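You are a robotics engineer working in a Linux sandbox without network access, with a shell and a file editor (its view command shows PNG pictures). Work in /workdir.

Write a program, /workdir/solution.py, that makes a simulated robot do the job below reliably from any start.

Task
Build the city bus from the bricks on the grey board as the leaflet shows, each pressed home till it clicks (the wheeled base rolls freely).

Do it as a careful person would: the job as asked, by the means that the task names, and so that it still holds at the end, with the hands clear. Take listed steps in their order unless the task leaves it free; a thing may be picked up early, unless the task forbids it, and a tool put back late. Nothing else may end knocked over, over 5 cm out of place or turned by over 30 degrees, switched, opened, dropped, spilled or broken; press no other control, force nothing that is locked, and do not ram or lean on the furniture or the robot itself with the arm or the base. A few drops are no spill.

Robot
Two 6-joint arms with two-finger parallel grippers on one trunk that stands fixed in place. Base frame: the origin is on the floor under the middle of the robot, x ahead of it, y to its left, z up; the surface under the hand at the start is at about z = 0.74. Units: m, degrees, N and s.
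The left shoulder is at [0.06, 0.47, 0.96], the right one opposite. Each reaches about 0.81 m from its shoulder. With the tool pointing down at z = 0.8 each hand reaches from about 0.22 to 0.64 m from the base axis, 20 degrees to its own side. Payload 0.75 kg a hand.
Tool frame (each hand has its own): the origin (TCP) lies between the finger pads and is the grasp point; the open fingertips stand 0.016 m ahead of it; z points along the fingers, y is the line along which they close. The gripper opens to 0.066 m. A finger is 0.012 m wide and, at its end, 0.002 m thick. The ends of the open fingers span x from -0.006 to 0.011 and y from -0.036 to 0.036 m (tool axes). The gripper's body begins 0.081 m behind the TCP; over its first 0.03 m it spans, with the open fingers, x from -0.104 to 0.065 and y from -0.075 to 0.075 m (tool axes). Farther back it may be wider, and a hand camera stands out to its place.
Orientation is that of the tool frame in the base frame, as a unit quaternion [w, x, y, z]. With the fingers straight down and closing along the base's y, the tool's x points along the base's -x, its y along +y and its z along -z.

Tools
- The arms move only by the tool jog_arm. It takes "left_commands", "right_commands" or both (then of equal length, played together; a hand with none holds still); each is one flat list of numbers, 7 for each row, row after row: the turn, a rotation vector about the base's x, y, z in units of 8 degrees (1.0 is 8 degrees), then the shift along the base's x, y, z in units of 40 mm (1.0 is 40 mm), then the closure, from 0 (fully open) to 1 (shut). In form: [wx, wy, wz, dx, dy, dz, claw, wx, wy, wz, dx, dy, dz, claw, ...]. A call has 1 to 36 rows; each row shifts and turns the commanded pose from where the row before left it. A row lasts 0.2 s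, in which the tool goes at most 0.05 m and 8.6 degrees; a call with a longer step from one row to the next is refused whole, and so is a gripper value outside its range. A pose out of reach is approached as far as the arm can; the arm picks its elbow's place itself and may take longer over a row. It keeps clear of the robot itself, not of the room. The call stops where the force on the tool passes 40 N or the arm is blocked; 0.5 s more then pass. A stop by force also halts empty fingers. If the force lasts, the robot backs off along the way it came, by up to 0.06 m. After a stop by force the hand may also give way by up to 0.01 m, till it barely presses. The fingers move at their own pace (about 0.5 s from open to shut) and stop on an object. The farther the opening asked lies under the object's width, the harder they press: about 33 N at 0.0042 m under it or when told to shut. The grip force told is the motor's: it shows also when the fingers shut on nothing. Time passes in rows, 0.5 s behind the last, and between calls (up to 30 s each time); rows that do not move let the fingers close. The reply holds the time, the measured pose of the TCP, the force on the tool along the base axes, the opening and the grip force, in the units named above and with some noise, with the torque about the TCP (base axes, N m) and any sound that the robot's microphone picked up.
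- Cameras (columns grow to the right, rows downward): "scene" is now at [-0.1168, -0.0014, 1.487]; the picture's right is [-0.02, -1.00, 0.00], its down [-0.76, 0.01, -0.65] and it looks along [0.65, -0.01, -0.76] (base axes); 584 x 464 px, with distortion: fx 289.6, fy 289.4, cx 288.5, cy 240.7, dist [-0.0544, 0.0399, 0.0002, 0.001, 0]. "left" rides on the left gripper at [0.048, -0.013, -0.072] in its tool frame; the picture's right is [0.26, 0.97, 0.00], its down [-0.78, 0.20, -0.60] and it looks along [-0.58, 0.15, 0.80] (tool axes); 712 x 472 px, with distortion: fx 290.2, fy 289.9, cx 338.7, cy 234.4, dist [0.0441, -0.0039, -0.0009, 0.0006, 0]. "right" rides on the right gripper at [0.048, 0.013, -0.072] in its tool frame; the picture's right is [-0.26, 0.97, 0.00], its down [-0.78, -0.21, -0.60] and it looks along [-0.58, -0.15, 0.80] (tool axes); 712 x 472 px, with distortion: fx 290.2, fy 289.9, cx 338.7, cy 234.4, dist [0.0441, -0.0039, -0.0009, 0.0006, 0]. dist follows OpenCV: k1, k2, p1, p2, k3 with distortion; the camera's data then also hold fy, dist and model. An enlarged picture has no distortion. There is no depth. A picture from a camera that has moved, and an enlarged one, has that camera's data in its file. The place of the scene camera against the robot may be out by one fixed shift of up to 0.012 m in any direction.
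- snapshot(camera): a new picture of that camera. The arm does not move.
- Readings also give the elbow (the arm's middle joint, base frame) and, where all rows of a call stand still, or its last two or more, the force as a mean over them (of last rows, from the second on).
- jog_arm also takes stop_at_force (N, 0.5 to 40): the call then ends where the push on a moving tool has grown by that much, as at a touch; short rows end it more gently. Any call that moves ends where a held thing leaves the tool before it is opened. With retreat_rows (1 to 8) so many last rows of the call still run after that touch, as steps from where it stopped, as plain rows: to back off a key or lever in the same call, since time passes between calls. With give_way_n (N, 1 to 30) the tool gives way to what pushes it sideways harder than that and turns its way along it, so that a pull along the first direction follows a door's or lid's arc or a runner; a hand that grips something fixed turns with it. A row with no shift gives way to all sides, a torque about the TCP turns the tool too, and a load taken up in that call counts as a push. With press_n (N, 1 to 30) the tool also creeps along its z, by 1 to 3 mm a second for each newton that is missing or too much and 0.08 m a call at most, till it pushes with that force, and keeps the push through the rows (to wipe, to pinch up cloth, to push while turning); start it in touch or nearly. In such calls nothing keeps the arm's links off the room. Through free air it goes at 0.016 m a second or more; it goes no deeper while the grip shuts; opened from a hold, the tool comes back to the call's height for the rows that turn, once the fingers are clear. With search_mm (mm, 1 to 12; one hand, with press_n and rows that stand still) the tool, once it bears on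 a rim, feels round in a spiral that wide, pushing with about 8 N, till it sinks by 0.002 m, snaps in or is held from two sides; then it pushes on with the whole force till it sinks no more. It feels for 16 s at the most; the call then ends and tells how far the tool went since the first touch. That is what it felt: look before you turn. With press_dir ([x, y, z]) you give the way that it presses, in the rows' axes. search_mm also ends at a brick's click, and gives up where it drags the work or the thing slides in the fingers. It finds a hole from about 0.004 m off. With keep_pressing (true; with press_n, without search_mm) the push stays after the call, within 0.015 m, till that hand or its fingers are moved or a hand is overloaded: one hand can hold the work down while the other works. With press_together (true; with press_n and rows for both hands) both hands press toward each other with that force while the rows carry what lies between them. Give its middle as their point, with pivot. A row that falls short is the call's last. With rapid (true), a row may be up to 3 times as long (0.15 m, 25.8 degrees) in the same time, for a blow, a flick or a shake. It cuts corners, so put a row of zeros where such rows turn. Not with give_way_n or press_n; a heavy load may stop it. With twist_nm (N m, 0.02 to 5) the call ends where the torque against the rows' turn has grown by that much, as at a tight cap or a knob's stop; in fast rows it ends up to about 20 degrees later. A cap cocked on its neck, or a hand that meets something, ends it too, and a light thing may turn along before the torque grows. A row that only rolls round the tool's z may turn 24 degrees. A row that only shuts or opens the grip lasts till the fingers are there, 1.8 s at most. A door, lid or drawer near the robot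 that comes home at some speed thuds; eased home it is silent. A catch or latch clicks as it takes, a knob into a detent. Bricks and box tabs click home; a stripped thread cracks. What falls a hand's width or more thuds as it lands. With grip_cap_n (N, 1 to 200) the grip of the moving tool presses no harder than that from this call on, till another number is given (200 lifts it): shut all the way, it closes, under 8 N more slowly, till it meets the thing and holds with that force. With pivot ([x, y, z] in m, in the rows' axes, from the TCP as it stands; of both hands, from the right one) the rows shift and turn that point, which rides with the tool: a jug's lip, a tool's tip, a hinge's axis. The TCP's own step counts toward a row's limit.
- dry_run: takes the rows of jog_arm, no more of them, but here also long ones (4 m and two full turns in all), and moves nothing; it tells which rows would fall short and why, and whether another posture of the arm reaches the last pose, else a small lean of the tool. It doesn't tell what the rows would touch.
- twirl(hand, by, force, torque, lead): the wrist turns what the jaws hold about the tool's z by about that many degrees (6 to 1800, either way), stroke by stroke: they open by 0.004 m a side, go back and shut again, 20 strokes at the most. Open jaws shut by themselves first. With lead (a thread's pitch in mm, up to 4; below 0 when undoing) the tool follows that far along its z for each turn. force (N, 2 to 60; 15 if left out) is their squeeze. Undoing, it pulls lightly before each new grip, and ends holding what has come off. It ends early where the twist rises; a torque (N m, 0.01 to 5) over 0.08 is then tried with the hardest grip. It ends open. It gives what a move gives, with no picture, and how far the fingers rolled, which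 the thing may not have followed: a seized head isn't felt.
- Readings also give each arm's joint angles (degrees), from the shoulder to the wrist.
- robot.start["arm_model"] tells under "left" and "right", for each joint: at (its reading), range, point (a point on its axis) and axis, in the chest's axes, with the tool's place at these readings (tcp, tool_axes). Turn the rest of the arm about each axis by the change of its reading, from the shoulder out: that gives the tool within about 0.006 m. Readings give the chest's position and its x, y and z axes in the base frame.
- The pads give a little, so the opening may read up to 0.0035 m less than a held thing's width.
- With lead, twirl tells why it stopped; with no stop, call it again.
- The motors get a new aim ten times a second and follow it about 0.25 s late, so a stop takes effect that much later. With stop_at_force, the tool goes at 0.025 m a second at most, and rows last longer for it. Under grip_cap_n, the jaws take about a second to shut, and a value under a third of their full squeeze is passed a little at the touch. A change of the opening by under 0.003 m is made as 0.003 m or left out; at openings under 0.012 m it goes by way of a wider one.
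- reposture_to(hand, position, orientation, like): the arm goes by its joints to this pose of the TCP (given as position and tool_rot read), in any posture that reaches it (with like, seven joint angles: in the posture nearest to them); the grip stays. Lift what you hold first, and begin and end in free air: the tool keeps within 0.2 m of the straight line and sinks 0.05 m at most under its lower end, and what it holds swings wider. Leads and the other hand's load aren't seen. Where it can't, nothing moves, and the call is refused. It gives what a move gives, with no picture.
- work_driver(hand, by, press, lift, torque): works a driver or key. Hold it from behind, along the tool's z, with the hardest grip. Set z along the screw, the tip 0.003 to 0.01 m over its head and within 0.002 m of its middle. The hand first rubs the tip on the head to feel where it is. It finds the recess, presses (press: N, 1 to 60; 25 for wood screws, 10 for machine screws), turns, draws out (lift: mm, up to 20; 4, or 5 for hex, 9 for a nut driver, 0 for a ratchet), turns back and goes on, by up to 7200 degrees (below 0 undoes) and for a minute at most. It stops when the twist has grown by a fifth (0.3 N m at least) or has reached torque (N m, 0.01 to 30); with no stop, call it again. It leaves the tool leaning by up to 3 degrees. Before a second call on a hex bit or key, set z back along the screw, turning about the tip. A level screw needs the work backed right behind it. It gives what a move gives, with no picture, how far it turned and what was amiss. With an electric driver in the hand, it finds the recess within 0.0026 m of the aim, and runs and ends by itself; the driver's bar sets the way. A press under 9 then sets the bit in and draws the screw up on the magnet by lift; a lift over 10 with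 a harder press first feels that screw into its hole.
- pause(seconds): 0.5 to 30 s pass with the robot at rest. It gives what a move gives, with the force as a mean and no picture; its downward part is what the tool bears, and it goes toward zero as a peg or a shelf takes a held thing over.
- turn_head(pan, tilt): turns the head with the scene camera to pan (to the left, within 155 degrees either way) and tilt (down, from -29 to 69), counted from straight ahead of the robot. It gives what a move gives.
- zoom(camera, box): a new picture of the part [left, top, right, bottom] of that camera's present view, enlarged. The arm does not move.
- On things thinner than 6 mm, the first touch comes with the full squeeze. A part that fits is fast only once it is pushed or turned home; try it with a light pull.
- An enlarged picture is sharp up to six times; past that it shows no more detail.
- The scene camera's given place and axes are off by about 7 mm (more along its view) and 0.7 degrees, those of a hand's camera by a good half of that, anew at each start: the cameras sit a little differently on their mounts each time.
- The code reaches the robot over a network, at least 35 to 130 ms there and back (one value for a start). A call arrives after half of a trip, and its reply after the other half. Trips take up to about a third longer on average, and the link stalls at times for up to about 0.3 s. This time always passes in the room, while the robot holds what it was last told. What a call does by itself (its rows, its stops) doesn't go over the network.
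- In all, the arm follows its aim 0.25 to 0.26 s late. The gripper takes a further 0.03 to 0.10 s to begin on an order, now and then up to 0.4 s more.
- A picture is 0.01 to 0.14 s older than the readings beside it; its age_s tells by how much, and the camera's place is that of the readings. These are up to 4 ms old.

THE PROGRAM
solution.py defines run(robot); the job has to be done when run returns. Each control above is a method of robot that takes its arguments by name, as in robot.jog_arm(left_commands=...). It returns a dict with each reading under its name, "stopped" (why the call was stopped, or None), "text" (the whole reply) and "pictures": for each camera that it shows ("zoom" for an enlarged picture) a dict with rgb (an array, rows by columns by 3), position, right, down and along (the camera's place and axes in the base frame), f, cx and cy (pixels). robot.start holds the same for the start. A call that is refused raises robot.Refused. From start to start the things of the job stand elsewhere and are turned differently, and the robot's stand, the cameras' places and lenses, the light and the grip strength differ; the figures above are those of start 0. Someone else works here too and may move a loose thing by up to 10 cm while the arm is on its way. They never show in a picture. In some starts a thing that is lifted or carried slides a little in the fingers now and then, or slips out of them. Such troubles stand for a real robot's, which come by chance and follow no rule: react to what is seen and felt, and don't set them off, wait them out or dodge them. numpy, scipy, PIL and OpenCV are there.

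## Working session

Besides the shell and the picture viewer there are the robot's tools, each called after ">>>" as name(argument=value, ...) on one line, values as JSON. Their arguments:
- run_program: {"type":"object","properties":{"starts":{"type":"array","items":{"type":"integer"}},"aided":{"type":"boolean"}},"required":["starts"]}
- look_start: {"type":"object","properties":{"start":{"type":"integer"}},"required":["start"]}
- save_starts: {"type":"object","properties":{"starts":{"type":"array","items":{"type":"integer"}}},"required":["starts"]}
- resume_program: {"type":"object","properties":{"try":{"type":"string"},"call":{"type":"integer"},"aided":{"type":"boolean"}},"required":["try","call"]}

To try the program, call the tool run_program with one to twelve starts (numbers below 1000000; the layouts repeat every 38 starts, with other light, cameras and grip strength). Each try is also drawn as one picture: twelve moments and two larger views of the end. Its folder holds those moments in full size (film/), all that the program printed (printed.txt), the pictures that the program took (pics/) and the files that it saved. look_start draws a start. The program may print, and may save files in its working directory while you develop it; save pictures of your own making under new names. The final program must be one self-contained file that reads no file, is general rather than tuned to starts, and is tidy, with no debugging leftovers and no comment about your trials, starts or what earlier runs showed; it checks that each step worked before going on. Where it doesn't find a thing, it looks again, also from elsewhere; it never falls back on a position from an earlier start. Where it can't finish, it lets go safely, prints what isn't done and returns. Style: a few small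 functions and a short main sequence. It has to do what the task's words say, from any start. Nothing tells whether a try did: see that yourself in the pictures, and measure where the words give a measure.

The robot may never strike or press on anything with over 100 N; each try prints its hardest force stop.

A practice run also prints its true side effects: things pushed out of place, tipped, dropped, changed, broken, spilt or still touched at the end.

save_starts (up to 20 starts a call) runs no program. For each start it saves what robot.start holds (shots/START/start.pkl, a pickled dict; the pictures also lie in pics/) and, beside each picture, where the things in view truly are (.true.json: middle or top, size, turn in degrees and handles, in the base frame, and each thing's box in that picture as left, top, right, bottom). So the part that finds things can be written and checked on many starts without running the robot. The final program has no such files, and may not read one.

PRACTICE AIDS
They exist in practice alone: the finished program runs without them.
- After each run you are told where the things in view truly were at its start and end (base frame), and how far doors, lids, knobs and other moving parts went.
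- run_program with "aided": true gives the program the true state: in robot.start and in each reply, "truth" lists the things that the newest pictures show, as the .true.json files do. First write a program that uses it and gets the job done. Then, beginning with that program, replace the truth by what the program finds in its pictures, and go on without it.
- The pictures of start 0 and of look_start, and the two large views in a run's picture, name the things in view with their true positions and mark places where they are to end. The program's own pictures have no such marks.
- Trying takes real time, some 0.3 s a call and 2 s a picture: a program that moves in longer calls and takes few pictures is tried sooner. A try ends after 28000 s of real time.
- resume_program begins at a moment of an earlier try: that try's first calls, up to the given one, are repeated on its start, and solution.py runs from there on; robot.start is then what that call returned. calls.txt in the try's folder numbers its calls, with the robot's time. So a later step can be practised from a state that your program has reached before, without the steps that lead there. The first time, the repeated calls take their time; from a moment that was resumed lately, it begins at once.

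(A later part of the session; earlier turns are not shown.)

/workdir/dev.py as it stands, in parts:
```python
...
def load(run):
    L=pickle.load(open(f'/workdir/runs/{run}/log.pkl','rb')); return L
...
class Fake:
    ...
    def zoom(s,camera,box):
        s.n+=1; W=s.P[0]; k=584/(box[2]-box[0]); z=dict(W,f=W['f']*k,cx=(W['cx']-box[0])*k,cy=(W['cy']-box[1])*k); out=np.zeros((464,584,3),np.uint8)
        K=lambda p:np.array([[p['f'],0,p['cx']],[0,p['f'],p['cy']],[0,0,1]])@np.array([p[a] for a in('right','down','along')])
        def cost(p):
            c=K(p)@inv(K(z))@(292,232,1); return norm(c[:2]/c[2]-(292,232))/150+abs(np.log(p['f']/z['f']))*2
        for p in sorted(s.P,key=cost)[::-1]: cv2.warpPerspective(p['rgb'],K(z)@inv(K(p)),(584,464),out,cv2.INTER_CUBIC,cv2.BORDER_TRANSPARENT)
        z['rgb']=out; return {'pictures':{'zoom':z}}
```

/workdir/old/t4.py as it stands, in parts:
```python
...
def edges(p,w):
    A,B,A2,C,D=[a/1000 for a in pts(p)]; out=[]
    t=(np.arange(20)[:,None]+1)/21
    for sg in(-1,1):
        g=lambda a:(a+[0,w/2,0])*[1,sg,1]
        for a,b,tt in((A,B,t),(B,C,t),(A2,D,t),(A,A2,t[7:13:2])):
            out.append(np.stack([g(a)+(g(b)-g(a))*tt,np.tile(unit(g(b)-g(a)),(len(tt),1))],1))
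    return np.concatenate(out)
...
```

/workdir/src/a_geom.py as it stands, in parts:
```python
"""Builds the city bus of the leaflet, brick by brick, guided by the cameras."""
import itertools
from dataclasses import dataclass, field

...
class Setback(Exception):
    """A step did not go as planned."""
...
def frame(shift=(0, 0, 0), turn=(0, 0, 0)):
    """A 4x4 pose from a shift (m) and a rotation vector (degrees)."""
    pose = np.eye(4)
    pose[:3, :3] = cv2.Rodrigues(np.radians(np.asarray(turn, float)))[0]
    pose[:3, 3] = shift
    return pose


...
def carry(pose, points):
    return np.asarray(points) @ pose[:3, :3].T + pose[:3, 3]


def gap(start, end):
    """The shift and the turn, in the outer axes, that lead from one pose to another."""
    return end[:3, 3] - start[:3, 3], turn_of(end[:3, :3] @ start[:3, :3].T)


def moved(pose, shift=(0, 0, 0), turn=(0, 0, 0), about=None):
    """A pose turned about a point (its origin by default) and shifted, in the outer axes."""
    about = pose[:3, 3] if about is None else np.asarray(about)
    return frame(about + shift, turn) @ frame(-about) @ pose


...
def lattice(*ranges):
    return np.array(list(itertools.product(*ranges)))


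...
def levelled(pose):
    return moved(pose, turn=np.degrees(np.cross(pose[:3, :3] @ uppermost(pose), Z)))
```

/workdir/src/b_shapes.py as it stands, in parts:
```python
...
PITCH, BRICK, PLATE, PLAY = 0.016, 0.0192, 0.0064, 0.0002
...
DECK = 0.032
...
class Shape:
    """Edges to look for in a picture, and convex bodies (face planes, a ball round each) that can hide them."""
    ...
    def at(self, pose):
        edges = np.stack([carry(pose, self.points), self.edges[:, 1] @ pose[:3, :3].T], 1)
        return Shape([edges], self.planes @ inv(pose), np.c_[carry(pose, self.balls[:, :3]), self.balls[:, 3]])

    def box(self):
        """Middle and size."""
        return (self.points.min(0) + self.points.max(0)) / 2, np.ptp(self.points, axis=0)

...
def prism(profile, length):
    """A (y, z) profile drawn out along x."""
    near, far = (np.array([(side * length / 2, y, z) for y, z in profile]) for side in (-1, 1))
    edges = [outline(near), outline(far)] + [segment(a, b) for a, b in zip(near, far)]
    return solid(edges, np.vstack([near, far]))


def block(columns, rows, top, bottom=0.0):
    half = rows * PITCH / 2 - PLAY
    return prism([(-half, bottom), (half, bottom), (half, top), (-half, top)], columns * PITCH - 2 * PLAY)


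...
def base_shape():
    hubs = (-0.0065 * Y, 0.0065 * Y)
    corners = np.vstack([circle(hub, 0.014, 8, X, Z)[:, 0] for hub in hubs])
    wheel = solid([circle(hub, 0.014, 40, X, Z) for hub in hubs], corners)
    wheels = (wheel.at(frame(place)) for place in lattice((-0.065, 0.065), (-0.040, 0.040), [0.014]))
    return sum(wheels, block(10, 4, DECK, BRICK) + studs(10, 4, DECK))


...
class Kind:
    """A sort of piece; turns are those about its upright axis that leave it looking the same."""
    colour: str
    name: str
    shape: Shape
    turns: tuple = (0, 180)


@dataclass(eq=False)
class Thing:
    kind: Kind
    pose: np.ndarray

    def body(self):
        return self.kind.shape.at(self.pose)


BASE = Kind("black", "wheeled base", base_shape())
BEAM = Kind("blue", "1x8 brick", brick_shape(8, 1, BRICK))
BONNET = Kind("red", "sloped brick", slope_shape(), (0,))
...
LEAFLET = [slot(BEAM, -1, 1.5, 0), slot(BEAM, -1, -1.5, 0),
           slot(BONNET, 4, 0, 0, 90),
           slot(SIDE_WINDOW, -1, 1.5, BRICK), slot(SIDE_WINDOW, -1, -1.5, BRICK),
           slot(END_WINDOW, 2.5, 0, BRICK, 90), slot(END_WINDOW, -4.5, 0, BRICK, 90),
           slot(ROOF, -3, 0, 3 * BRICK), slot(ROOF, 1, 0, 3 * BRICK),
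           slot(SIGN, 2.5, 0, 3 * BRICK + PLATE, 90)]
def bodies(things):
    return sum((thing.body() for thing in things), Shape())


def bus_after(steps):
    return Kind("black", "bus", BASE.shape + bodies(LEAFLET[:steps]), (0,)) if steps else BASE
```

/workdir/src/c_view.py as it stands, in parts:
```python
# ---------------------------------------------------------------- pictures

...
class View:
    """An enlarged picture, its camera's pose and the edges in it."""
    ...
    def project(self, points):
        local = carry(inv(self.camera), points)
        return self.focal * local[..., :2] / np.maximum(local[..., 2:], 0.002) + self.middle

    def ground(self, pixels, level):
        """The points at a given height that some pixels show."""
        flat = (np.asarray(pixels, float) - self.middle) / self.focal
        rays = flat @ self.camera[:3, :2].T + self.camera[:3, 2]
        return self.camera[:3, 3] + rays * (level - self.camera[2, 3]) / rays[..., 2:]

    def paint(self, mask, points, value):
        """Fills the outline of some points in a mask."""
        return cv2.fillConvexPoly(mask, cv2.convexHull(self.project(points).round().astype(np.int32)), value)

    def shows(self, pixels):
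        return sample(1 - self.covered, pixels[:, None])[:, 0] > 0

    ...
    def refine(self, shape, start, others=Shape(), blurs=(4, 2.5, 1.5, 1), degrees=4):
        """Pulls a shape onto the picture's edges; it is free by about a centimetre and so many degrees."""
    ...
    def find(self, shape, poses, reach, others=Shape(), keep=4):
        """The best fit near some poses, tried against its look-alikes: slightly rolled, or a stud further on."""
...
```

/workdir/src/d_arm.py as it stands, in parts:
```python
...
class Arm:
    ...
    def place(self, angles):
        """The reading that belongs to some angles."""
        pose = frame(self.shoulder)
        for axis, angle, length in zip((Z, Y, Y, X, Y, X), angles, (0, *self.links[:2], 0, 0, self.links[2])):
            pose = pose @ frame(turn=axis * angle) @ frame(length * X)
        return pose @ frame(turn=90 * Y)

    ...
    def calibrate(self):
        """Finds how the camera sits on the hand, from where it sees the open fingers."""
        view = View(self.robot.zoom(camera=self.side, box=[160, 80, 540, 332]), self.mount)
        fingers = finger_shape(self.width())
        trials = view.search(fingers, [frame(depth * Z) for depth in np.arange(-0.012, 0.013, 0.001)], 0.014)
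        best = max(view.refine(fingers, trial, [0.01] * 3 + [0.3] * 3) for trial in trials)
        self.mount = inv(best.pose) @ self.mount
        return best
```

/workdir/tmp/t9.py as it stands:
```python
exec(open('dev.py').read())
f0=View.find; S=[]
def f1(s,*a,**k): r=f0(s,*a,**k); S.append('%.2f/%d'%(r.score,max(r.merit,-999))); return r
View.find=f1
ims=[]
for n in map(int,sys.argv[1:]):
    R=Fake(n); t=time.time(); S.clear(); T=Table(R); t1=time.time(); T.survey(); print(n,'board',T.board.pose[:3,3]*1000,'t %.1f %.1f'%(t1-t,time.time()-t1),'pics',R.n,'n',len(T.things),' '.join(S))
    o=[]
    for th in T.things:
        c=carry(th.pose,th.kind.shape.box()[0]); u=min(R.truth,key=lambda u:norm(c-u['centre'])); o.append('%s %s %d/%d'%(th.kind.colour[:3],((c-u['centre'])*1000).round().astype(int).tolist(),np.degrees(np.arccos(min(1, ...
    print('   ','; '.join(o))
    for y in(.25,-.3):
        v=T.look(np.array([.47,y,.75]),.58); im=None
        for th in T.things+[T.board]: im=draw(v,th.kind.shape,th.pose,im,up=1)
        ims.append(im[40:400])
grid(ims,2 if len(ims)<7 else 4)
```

View /workdir/tmp/a.png

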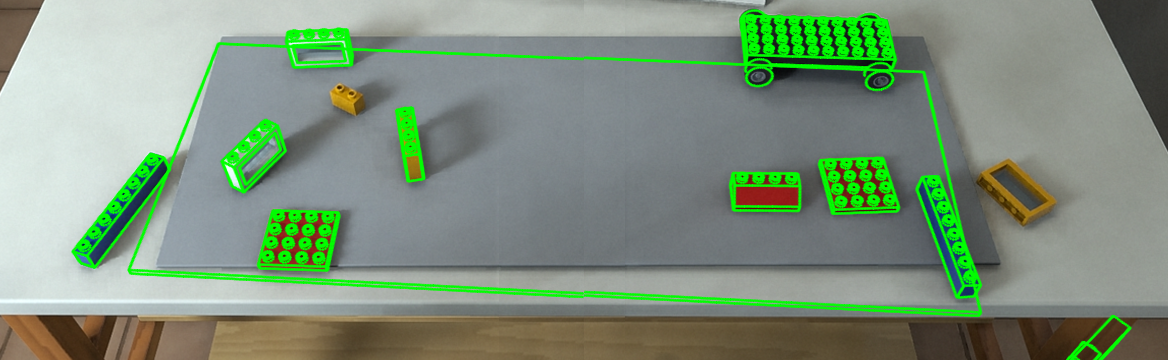

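View /workdir/tmp/b.png

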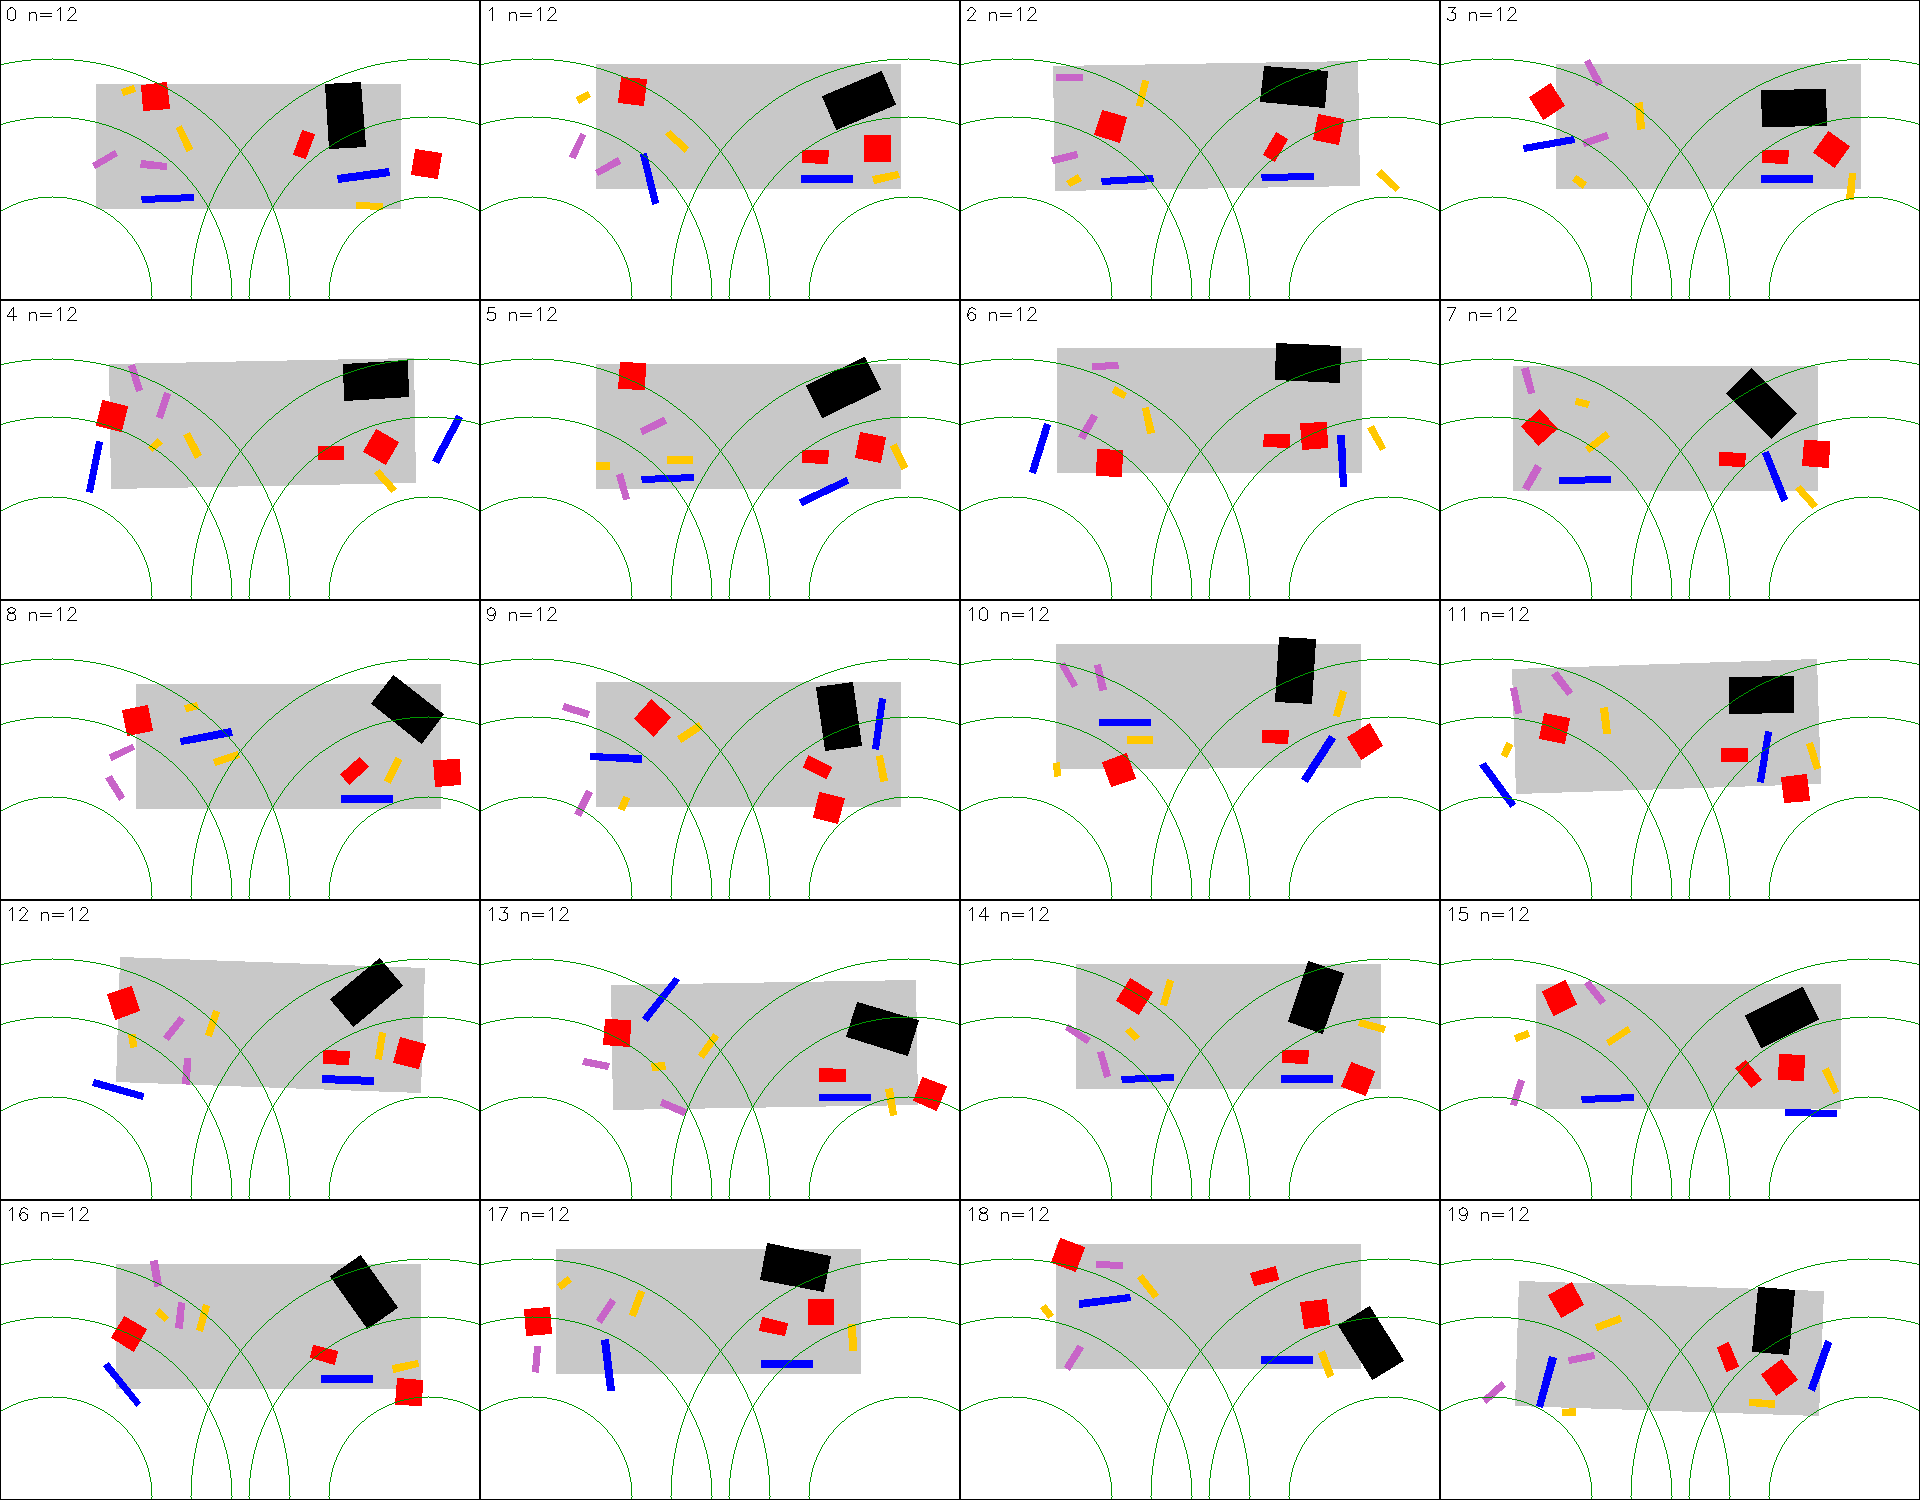

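```bash
cd /workdir; cat > src/e_survey.py <<'EOF'
# ---------------------------------------------------------------- looking over the table

TABLE, BOARD_HEIGHT = 0.74, 0.006
BOARD = Kind("grey", "board", prism([(-0.38, -BOARD_HEIGHT), (0.38, -BOARD_HEIGHT), (0.38, 0), (-0.38, 0)], 0.31))
FOUND = 0.55


def colour_mask(view, colour):
    """Where a colour shows. White on a white table is told by its corners alone."""
    hue, vivid, light = cv2.split(cv2.cvtColor(cv2.blur(view.rgb, (3, 3)), cv2.COLOR_RGB2HSV).astype(np.float32))
    light /= np.percentile(light, 70)
    if colour in HUES:
        mask = (abs((hue - HUES[colour] + 90) % 180 - 90) < 9) & (vivid > 150) & (light > 0.15)
    elif colour == "black":
        mask = (light < 0.3) & (vivid < 150)
    else:
        pale = cv2.erode(np.uint8((vivid < 80) & (cv2.blur(light, (5, 5)) > 0.4)), np.ones((7, 7)))
        mask = (cv2.cornerMinEigenVal(light, 5) > 0.0002) & (pale > 0)
    return cv2.morphologyEx(np.uint8(mask), cv2.MORPH_CLOSE, np.ones((11, 11)))


def resting_poses(kind, point):
    """The ways in which a piece may lie on the table with its middle at a point."""
    sides = [0 * X, 90 * X, 90 * Y, 180 * X] + [-90 * X, -90 * Y, 141 * X] * (kind is BONNET)
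    return [frame(point, yaw * Z) @ frame(turn=side) @ frame(-kind.handle()[0])
            for side in sides[:1 if kind.wheeled else None] for yaw in range(0, 360, 8)]


class Table:
    """What lies where, as the head's camera sees it."""

    def __init__(self, robot):
        self.robot, self.things, self.steps = robot, [], 0
        self.turn_head(0)
        places = lattice(np.arange(0.36, 0.62, 0.02), np.arange(-0.2, 0.21, 0.04), [TABLE], range(-6, 7, 2))
        top = Shape([BOARD.shape.edges[BOARD.shape.points[:, 2] == 0][::4]])
        fit = self.whole.find(top, [frame(place[:3], place[3] * Z) for place in places], 0.025, keep=30)
        if fit.score < FOUND:
            raise Setback("the grey board is not in sight")
        self.board = Thing(BOARD, self.whole.lowered(levelled(fit.pose), fit.pose[:3, 3], TABLE + BOARD_HEIGHT))

    def turn_head(self, pan):
        self.robot.turn_head(pan=pan, tilt=52)
        self.size = np.array(self.robot.start["pictures"]["scene"]["rgb"].shape[1::-1])
        self.whole = View(self.robot.zoom(camera="scene", box=[0, 0, *self.size.tolist()]))

    def look(self, point, span):
        """An enlarged picture, about span metres wide, around a point."""
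        half = self.whole.focal * span / 2 / carry(inv(self.whole.camera), point)[2] * self.size / self.size[0]
        middle = np.clip(self.whole.project(point), half, self.size - half)
        return View(self.robot.zoom(camera="scene", box=np.r_[middle - half, middle + half].round().tolist()))

    def inside_board(self, points):
        return (BOARD.shape.box()[1] / 2 - abs(carry(inv(self.board.pose), points)))[..., :2].min(-1)

    def besides(self, thing):
        return [other for other in self.things if other is not thing]

    def missing(self):
        kinds = [BUSES[self.steps]] + [step.kind for step in LEAFLET[self.steps:]]
        return list((Counter(kinds) - Counter(thing.kind for thing in self.things)).elements())

    def settled(self, view, kind, pose):
        """A fitted piece, set on the board or on the table beside it."""
        if norm(gap(pose, levelled(pose))[1]) < 3:
            pose = levelled(pose)
        points = carry(pose, kind.shape.points)
        lowest = points[points[:, 2] < points[:, 2].min() + 0.001].mean(0)
        foot = view.ground(view.project(lowest), TABLE + BOARD_HEIGHT)
        return Thing(kind, view.lowered(pose, lowest, TABLE + BOARD_HEIGHT * (self.inside_board(foot) > 0)))

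    def patches(self, views, colour):
        """The middles and radii of patches of a colour that no known thing explains, largest first."""
        found = []
        for side, view in views.items():
            strip = lattice(self.board.pose[0, 3] + np.array([-0.21, 0.26]), (side - 0.24, side + 0.24), [TABLE])
            mask = colour_mask(view, colour) & view.paint(0 * view.covered, strip, 1)
            for thing in self.things:
                mask &= cv2.erode(view.paint(1 - view.covered, thing.body().points, 0), np.ones((7, 7)))
            _, _, stats, middles = cv2.connectedComponentsWithStats(mask)
            for (_, _, width, height, area), point in zip(stats[1:], view.ground(middles[1:], TABLE + 0.02)):
                metres = norm(point - view.camera[:3, 3]) / view.focal
                if area * metres ** 2 > 0.008 ** 2 and abs(point[1] - side) < 0.16:
                    weight = area * np.exp(min(self.inside_board(point), 0) / 0.05)
                    found.append((weight, point, max(width, height) * metres / 2))
        return [patch[1:] for patch in sorted(found, key=lambda patch: -patch[0])]

    def recognise(self, view, guesses, reach):
        """Notes the piece that fits a picture best; guesses gives some poses for each kind that it may be."""
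        fits = {kind: view.within(colour_mask(view, kind.colour) | (kind.colour not in HUES))
                .find(kind.shape, poses, reach, bodies(self.things), min(2 * len(poses), 12))
                for kind, poses in guesses.items()}
        kind = max(fits, key=fits.get)
        if fits[kind].score > FOUND:
            self.things.append(self.settled(view, kind, fits[kind].pose))
        return fits[kind].score > FOUND

    def survey(self):
        """Finds the bus and the loose pieces: first where they last lay, then by their colours."""
        ahead, middle, _ = self.board.pose[:3, 3]
        views = {side: self.look((ahead, side, TABLE), 0.56) for side in middle + np.arange(-0.45, 0.5, 0.3)}
        known, self.things = sorted(self.things, key=lambda thing: thing.pose[0, 3]), []
        for thing in known:
            nearest = min(views, key=lambda side: abs(side - thing.pose[1, 3]))
            self.recognise(views[nearest], {thing.kind: [thing.pose]}, 0.02)
        for colour in ("black", "blue", "red", "yellow", "white"):
            passed = 0
            while kinds := [kind for kind in self.missing() if kind.colour == colour]:
                patches = self.patches(views, colour)[passed:6]
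                if not patches:
                    break
                point, radius = patches[0]
                guesses = {kind: resting_poses(kind, point) for kind in kinds}
                passed += not self.recognise(self.look(point, 0.28), guesses, np.clip(0.6 * radius, 0.025, 0.05))


EOF
python - <<'EOF'
import re
def sub(f,a,b):
    s=open(f).read(); assert s.count(a)==1,(f,a,s.count(a)); open(f,'w').write(s.replace(a,b))
sub('src/a_geom.py','import itertools\n','import copy\nimport itertools\nfrom collections import Counter\n')
sub('src/b_shapes.py','''    turns: tuple = (0, 180)

''','''    turns: tuple = (0, 180)
    wheeled: bool = False

    def __str__(self):
        return f"the {self.colour} {self.name}"

    def handle(self):
        """Middle and size of the box that the fingers take."""
        return (block(10, 4, DECK, BRICK) if self.wheeled else self.shape).box()

''')
sub('src/b_shapes.py','BASE = Kind("black", "wheeled base", base_shape())','HUES = {"red": 0, "yellow": 23, "blue": 110}\nBASE = Kind("black", "wheeled base", base_shape(), wheeled=True)')
sub('src/b_shapes.py','''def bus_after(steps):
    return Kind("black", "bus", BASE.shape + bodies(LEAFLET[:steps]), (0,)) if steps else BASE
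''','''BUSES = [BASE] + [Kind("black", "wheeled base", BASE.shape + bodies(LEAFLET[:step + 1]), (0,), True)
                  for step in range(len(LEAFLET))]
''')
sub('src/c_view.py','''    def paint(self''','''    def lowered(self, pose, point, level):
        """A pose slid along the line of sight until one of its points is at a level."""
        return moved(pose, self.ground(self.project(point), level) - point)

    def within(self, mask):
        """This view with only the edges in and near a mask."""
        part = copy.copy(self)
        part.edges = self.edges * cv2.dilate(mask, np.ones((25, 25)))[..., None]
        return part

    def paint(self''')
sub('src/d_arm.py','trial, [0.01] * 3 + [0.3] * 3)','trial, degrees=0.3)')
sub('tmp/t9.py',"    o=[]\n","    S.clear(); t1=time.time(); T.survey(); print('    again %.1f'%(time.time()-t1),len(T.things),' '.join(S))\n    o=[]\n")
EOF
cat >> dev.py <<'EOF'
def sub(f,a,b):
    s=open(f).read(); assert s.count(a)==1,(f,a,s.count(a)); open(f,'w').write(s.replace(a,b))
EOF
cat > ed.py <<'EOF'
def sub(f,a,b):
    s=open(f).read(); assert s.count(a)==1,(f,a,s.count(a)); open(f,'w').write(s.replace(a,b))
EOF
export OMP_NUM_THREADS=1 OPENBLAS_NUM_THREADS=1; (python tmp/t9.py 1 8 10 > tmp/o1.txt &  python tmp/t9.py 6 12 13 18 > tmp/o2.txt; wait); cat tmp/o1.txt tmp/o2.txt
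```

```text
1 board [489.57 -52.29 746.  ] t 1.1 39.8 pics 16 n 11 0.82/167 0.72/781 0.70/214 0.75/253 0.48/54 0.71/308 0.72/79 0.72/312 0.76/166 0.77/206 0.65/60 0.85/240 0.70/71 0.82/96 0.81/225 0.74/187
    again 4.4 11 0.78/271 0.66/190 0.65/144 0.77/205 0.74/155 0.65/255 0.70/170 0.71/176 0.72/767 0.79/89 0.71/308
    blu [4, 16, 0] 5/0; blu [8, 16, 0] 0/0; yel [9, 18, 0] 0/0; whi [4, 16, 0] 0/0; red [7, 18, 1] 5/0; red [8, 18, 0] 0/0; whi [3, 17, 0] 0/0; yel [5, 17, 0] 0/0; bla [8, 19, 0] 0/0; yel [2, 17, 0] 0/0; red [3, 18, 0] 0/0
8 board [ 392.31 -127.12  746.  ] t 1.1 44.7 pics 16 n 11 0.76/145 0.73/768 0.76/256 0.82/291 0.63/60 0.74/329 0.69/142 0.77/355 0.80/185 0.81/225 0.68/67 0.73/183 0.68/67 0.77/87 0.80/219 0.76/198
    again 4.5 11 0.71/219 0.81/229 0.69/288 0.75/166 0.75/194 0.70/169 0.71/174 0.77/263 0.73/322 0.70/709 0.78/90
    blu [-6, -9, 0] 0/0; whi [-8, -15, 0] 0/0; red [-5, -9, 0] 6/7; red [-6, -9, 0] 0/0; yel [-7, -9, 0] 0/0; yel [-6, -11, 0] 0/0; whi [-6, -14, 1] 8/0; blu [-8, -12, 0] 0/0; red [-9, -14, 0] 0/0; bla [-6, -9, 0] 0/0; yel [-8, -13, 0] 3/0
10 board [559.03 -13.19 746.  ] t 1.3 45.5 pics 17 n 11 0.71/129 0.70/758 0.71/221 0.72/235 0.65/126 0.78/368 0.62/105 0.73/318 0.78/174 0.77/205 0.59/49 0.71/175 0.67/66 0.81/94 0.43/29 0.74/188 0.69/162
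    again 3.7 11 0.74/336 0.76/84 0.75/249 0.70/298 0.68/161 0.68/136 0.72/212 0.72/179 0.75/193 0.76/200 0.63/604
    red [20, 9, 0] 9/8; yel [20, 13, -1] 21/21; blu [23, 0, 0] 4/0; red [25, -2, 0] 6/6; yel [23, 10, 0] 0/0; red [24, 2, 0] 0/0; blu [21, 10, 3] 4/0; yel [28, -2, 0] 0/0; whi [29, 13, 0] 0/0; whi [28, 16, 0] 0/0; bla [30, 1, 0] 0/0
6 board [542.8  -17.48 746.  ] t 1.0 36.4 pics 16 n 11 0.73/134 0.71/741 0.75/249 0.81/283 0.58/92 0.73/322 0.56/80 0.74/330 0.77/169 0.82/230 0.82/66 0.82/167 0.57/31 0.79/91 0.77/196 0.79/212
    again 3.6 11 0.67/275 0.73/236 0.75/248 0.81/162 0.72/146 0.66/263 0.73/185 0.80/219 0.77/87 0.72/175 0.66/637
    red [19, 7, 0] 0/0; blu [20, -2, -4] 3/0; blu [20, 11, 0] 0/0; yel [18, 0, 0] 89/90; red [17, 2, 1] 5/0; red [19, 1, 0] 0/0; whi [21, 10, 0] 0/0; yel [21, 7, 0] 0/0; yel [23, 8, 0] 0/0; whi [25, 10, 0] 0/0; bla [23, 2, 0] 0/0
12 board [474.79 -76.78 746.  ] t 1.1 39.0 pics 16 n 11 0.73/135 0.67/671 0.69/212 0.81/257 0.50/60 0.69/288 0.63/114 0.75/339 0.73/153 0.72/178 0.59/49 0.73/186 0.65/62 0.77/86 0.75/193 0.64/140
    again 4.9 11 0.74/218 0.67/198 0.70/171 0.69/135 0.62/232 0.67/156 0.75/82 0.70/171 0.70/170 0.71/306 0.66/653
    blu [-11, -1, 0] 89/90; blu [-12, 0, 0] 0/0; whi [-11, -1, 0] 0/0; red [-13, 0, 1] 5/0; red [-12, 1, 0] 0/0; yel [-11, -1, 0] 0/0; yel [-13, -1, 0] 0/0; whi [-16, -1, 2] 7/0; yel [-12, 0, 0] 0/0; red [-12, -1, 0] 0/0; bla [-12, 1, 0] 0/0
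13 board [ 407.03 -101.29  746.  ] t 1.1 39.5 pics 16 n 11 0.71/126 0.67/651 0.65/188 0.73/238 0.55/76 0.71/310 0.71/145 0.44/23 0.69/284 0.69/163 0.53/36 0.72/182 0.64/59 0.72/76 0.76/198 0.75/194
    again 3.9 11 0.68/162 0.65/143 0.63/173 0.62/222 0.68/132 0.72/77 0.62/131 0.65/145 0.67/270 0.62/551 0.76/253
    whi [6, 0, 0] 0/0; yel [7, -1, 0] 0/0; blu [8, -1, 0] 0/0; red [7, 0, -1] 4/5; red [6, 0, 2] 6/0; yel [6, -1, 1] 5/0; whi [3, -2, 2] 7/0; yel [6, 0, 0] 0/0; red [6, -1, 0] 0/0; bla [6, -1, 0] 0/0; blu [7, -1, 0] 0/0
18 board [536.45 -13.7  746.  ] t 1.2 36.5 pics 16 n 11 0.67/114 0.71/737 0.68/202 0.73/224 0.52/68 0.71/307 0.65/65 0.72/309 0.76/163 0.72/178 0.53/37 0.82/226 0.70/70 0.82/91 0.78/210 0.77/197
    again 3.7 11 0.68/160 0.64/179 0.73/186 0.67/649 0.65/254 0.83/92 0.74/233 0.71/173 0.74/151 0.78/201 0.73/323
    yel [3, 1, 0] 0/0; blu [4, 1, 0] 0/0; whi [3, 9, 0] 0/0; bla [7, -3, -3] 0/3; red [5, 1, 0] 0/0; yel [4, 9, 0] 90/90; blu [3, 7, 3] 3/0; yel [6, 6, 0] 0/0; red [5, 3, 1] 4/0; whi [6, 8, 0] 0/0; red [6, 9, 0] 0/0
```

```bash
cd /workdir; python - <<'EOF'
from ed import sub
sub('src/e_survey.py','''            nearest = min(views, key=lambda side: abs(side - thing.pose[1, 3]))
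            self.recognise(views[nearest], {thing.kind: [thing.pose]}, 0.02)
''','''            view = views[min(views, key=lambda side: abs(side - thing.pose[1, 3]))]
            if not thing.kind.wheeled and view.refine(thing.kind.shape, thing.pose, bodies(self.things), [1]).score > FOUND:
                self.things.append(thing)
            else:
                self.recognise(self.look(thing.middle(), 0.28), {thing.kind: [thing.pose]}, 0.025)
''')
sub('src/e_survey.py','''        if norm(gap(pose, levelled(pose))[1]) < 3:
            pose = levelled(pose)
''','''        inside = self.inside_board(carry(pose, kind.shape.points))
        if norm(gap(pose, levelled(pose))[1]) < (3 if inside.min() < 0 < inside.max() else 8):
            pose = levelled(pose)
''')
sub('src/b_shapes.py','''        return self.kind.shape.at(self.pose)
''','''        return self.kind.shape.at(self.pose)

    def middle(self):
        return carry(self.pose, self.kind.shape.box()[0])
''')
EOF
cat exp/base.py | head -80; cat exp/e5.py | head -60; python -c "
import pickle
s=pickle.load(open('/workdir/shots/0/start.pkl','rb')); print({k:v for k,v in s.items() if k not in('pictures','text')})"
```

```text
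import numpy as np, time, pickle, cv2
from scipy.spatial.transform import Rotation as Rot
np.set_printoptions(precision=4, suppress=True, linewidth=200)
def frame(p=(0,0,0), rv=(0,0,0)):
    T=np.eye(4); T[:3,:3]=Rot.from_rotvec(rv,degrees=True).as_matrix(); T[:3,3]=p; return T
def rotvec(R): return Rot.from_matrix(R[:3,:3]).as_rotvec(degrees=True)
DOWN=np.diag([-1.,1,-1,1])
def down(p,yaw=0): return frame(p,(0,0,yaw))@DOWN
def pose(r,h):
    q=r[h+'_tool_rot']; T=frame(r[h+'_position']); T[:3,:3]=Rot.from_quat([q[1],q[2],q[3],q[0]]).as_matrix(); return T
LOG=[]
class A:
    def __init__(s,robot,h):
        s.robot,s.h=robot,h; s.r=robot.start; s.cmd=pose(s.r,h); s.claw=0
    def rows(s,T,step=0.04,n=1):
        d=T[:3,3]-s.cmd[:3,3]; w=rotvec(T@s.cmd.T*1) if False else rotvec(T[:3,:3]@s.cmd[:3,:3].T)
        n=int(max(n,np.ceil(np.linalg.norm(d)/step),np.ceil(np.linalg.norm(w)/8)))
        s.cmd=T.copy()
        return [[*(w/8/n),*(d/0.04/n),s.claw]]*n
    def go(s,*Ts,step=0.04,hold=1,**kw):
        rows=sum([s.rows(T,step) for T in Ts],[])+[[0]*6+[s.claw]]*hold
        for i in range(0,len(rows),36):
            s.r=s.robot.jog_arm(**{s.h+'_commands':[float(v) for row in rows[i:i+36] for v in row]},**kw)
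        LOG.append(dict(kind='move',h=s.h,cmd=s.cmd.copy(),r={k:v for k,v in s.r.items() if k!='pictures'}))
        if s.r['stopped']: print('STOP',s.r['stopped'])
        return s.r
    def pic(s,tag,box=None,cam=None):
        cam=cam or s.h
        r=s.robot.zoom(camera=cam,box=box) if box else s.robot.snapshot(camera=cam)
        p=dict(list(r['pictures'].values())[0])
        LOG.append(dict(kind='pic',h=s.h,cam=cam,tag=tag,box=box,pic=p,truth=r.get('truth'),cmd=s.cmd.copy(),r={k:v for k,v in s.r.items() if k!='pictures'}))
        return p
def save(): pickle.dump(LOG,open('log.pkl','wb'))
def run(robot):
  D=[]
  try:
    th=[t for t in robot.start['truth'] if 'size' in t]
    a=Arm(robot,'right'); P,s=a.calibrate()
    bus=base_shape(); B0=B=tpose(th[0])
    G=frame(B[:3,3]+Z*0.06,(0,0,(heading(B)+90)%180-90))@DOWN
    a.travel(moved(G,Z*0.07)); v=a.look(); P,s=find(v,bus,B,0.025,wide=True); anchor(a,P,B); keep('far',v,(bus,B))
    def note(tag):
        nonlocal B
        v=a.look(); B,s=find(v,bus,B,0.006); true=B0@inv(B)@a.pose()
        D.append(dict(tag=tag,aim=a.aim.copy(),read=a.reading(),true=true,s=s,q=a.reply['right_joint angles'],F=a.reply['right_wrist_force'],M=a.reply['right_moment'])); return v
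    a.settle(G); note('first'); a.settle(G); note('first'); A0=a.aim.copy()
    rad=unit((A0[:3,3]-(0.06,-0.47,0))*(1,1,0)); tan=np.cross(Z,rad)
    a.corrected=lambda pose:pose
    for i in range(3): a.settle(A0); note('same')
    for d,n in((rad,'rad'),(tan,'tan')):
        for i in range(1,7): a.settle(moved(A0,d*0.0003*i)); note(n)
    a.settle(A0); note('same')
    for d,n in((rad,'srad'),(tan,'stan'),(Z,'sz')):
        for i in (2,4,6,8,6,4,2,0,-2,0): a.nudge(moved(A0,d*0.001*i)); note(n)
    for d,n in((rad,'trad'),(tan,'ttan')):
        for i in (2,4,8,4,2,0,-2,-4,-8,-4,0): a.nudge(moved(A0,turn=d*i)); note(n)
    a.grip(0.0168); keep('mask',a.look()); a.grip(0); keep('mask',a.look())
  finally: pickle.dump((D,robot.start['arm_model']),open('log.pkl','wb'))
{'stopped': None, 't': 0.0, 'left_position': [0.3125, 0.1654, 1.0703], 'left_tool_rot': [-0.004, 0.002, 1.0, 0.005], 'left_wrist_force': [0.1, 0.6, -0.4], 'left_moment': [0.04, 0.03, 0.01], 'left_width': 0.066, 'left_finger_force': 0.0, 'left_joint angles': [50.4, 7.7, 0.0, 78.3, 0.0, 94.8, 50.1], 'left_elbow': [0.123, 0.393, 1.249], 'right_position': [0.3681, -0.1961, 1.0102], 'right_tool_rot': [-0.005, -0.002, 1.0, -0.006], 'right_wrist_force': [-0.6, 0.3, 0.3], 'right_moment': [0.04, -0.03, 0.01], 'right_width': 0.066, 'right_finger_force': 0.1, 'right_joint angles': [41.6, 11.3, 0.0, 84.9, 0.0, 84.7, 41.4], 'right_elbow': [0.1479, -0.3921, 1.242], 'chest position': [-0.0001, -0.0, 0.9601], 'chest axes': [[1.0, 0.0, 0.0], [0.0, 1.0, 0.0], [0.0, 0.0, 1.0]], 'head pan, tilt': [-0.9, 49.8], 'arm_model': {'left': {'at': [50.36, 7.74, 0.0, 78.28, 0.0, 94.81, 50.09], 'range': [[-175.0, 175.0], [-104.0, 70.0], [0.0, 0.0], [2.0, 178.0], [-175.0, 175.0], [-105.0, 126.0], [-175.0, 175.0]], 'point': [[0.06, 0.47, -0.048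], [0.06, 0.47, 0.0], [0.06, 0.47, 0.0], [0.1234, 0.3935, 0.2893], [0.2507, 0.2398, 0.3031], [0.3143, 0.163, 0.3101], [0.3133, 0.1642, 0.2054]], 'axis': [[0.0, 0.0, -1.0], [0.7701, 0.6379, 0.0], [0.0, 0.0, 0.0], [0.7701, 0.6379, 0.0], [-0.6364, 0.7682, -0.0695], [0.7701, 0.6379, 0.0], [0.0093, -0.0111, 0.9999]], 'slides': [False, False, False, False, False, False, False], 'tcp': [0.3125, 0.1652, 0.1104], 'tool_axes': [[-1.0, 0.0039, 0.0085], [0.004, 0.9999, 0.0111], [-0.0085, 0.0111, -0.9999]]}, 'right': {'at': [41.64, 11.33, 0.0, 84.91, -0.04, 84.71, 41.4], 'range': [[-175.0, 175.0], [-104.0, 70.0], [0.0, 0.0], [2.0, 178.0], [-175.0, 175.0], [-105.0, 126.0], [-175.0, 175.0]], 'point': [[0.06, -0.47, -0.0481], [0.06, -0.47, 0.0], [0.06, -0.47, 0.0], [0.1477, -0.392, 0.2825], [0.2962, -0.2599, 0.2607], [0.3705, -0.1939, 0.2499], [0.3693, -0.1951, 0.1452]], 'axis': [[0.0, 0.0, 1.0], [-0.6645, 0.7473, 0.0], [0.0, 0.0, 0.0], [-0.6645, 0.7473, 0.0], [0.7429, 0.6606, -0.1086], [-0.6645, 0.7472, -0.0007], [-0.0119, -0.0115, -0.9999]], 'slides': [False, False, False, False, False, False, False], 'tcp': [0.3682, -0.1962, 0.0502], 'tool_axes': [[-0.9999, -0.0034, 0.0111], [-0.0036, 0.9999, -0.0115], [-0.0111, -0.0115, -0.9999]]}}}
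```

```bash
cd /workdir; ls runs/009_start0 | head -20; ls runs/006_start0 | head -50; cat shots/0/pics/000_scene.true.json | head -c 1500
```

```text
calls.txt
film
film.png
log.pkl
pics
printed.txt
solution.py
v000_far.jpg
v001_hover.jpg
v002_down.jpg
v003_shut.jpg
v004_up.jpg
v005_bus.jpg
v006_hover.jpg
v007_hover.jpg
v008_hover.jpg
v009_hover.jpg
v010_hover.jpg
v011_hover.jpg
v012_hover.jpg
calls.txt
film
film.png
log.pkl
pics
printed.txt
solution.py
v000_far.jpg
v001_hover.jpg
v002_down.jpg
v003_shut.jpg
v004_up.jpg
v005_bus.jpg
v006_hover.jpg
v007_hover.jpg
v008_hover.jpg
v009_hover.jpg
v010_hover.jpg
v011_hover.jpg
v012_hover.jpg
v013_hover.jpg
v014_press.jpg
v015_press.jpg
v016_press.jpg
v017_press.jpg
v018_press.jpg
v019_press.jpg
v020_press.jpg
v021_press.jpg
v022_press.jpg
v023_press.jpg
v024_press.jpg
v025_press.jpg
v026_press.jpg
v027_press.jpg
v028_press.jpg
v029_press.jpg
v030_press.jpg
v031_press.jpg
v032_end.jpg
{"time_s": 0.0, "things": [{"name": "black wheeled base", "centre": [0.511, -0.263, 0.764], "size": [0.16, 0.09, 0.036], "yaw": -176.0, "tilt": 0, "foot_top_z": [0.746, 0.782], "box": [349, 219, 380, 259]}, {"name": "blue one-by-eight brick", "centre": [0.361, -0.309, 0.758], "size": [0.128, 0.016, 0.023], "yaw": 98.0, "tilt": 0, "foot_top_z": [0.746, 0.769], "box": [365, 271, 408, 284]}, {"name": "blue one-by-eight brick", "centre": [0.304, 0.181, 0.758], "size": [0.128, 0.016, 0.023], "yaw": -88.0, "tilt": 0, "foot_top_z": [0.746, 0.769], "box": [200, 291, 245, 301]}, {"name": "red two-by-four sloped brick", "centre": [0.439, -0.16, 0.758], "size": [0.032, 0.064, 0.023], "yaw": 71.0, "tilt": 0, "foot_top_z": [0.746, 0.769], "box": [328, 248, 342, 269]}, {"name": "yellow one-by-four window frame", "centre": [0.285, -0.324, 0.767], "size": [0.064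, 0.016, 0.043], "yaw": 88.0, "tilt": 0, "foot_top_z": [0.746, 0.789], "box": [386, 291, 413, 304]}, {"name": "yellow one-by-four window frame", "centre": [0.454, 0.139, 0.767], "size": [0.064, 0.016, 0.043], "yaw": -155.0, "tilt": 0, "foot_top_z": [0.746, 0.789], "box": [235, 242, 248, 265]}, {"name": "white one-by-four window frame", "centre": [0.387, 0.216, 0.767], "size": [0.064, 0.016, 0.043], "yaw": -95.0, "tilt": 0, "foot_top_z": [0.746, 0.789], "box": [202, 264, 226, 277]}, {"name": "white one-by-four window frame", "centre": [0.401, 0.338, 0.767], "size": [0.064, 0.016, 0.043], "yaw": -59.0, "tilt": 0, "foot_top_z": [0.746, 0
```

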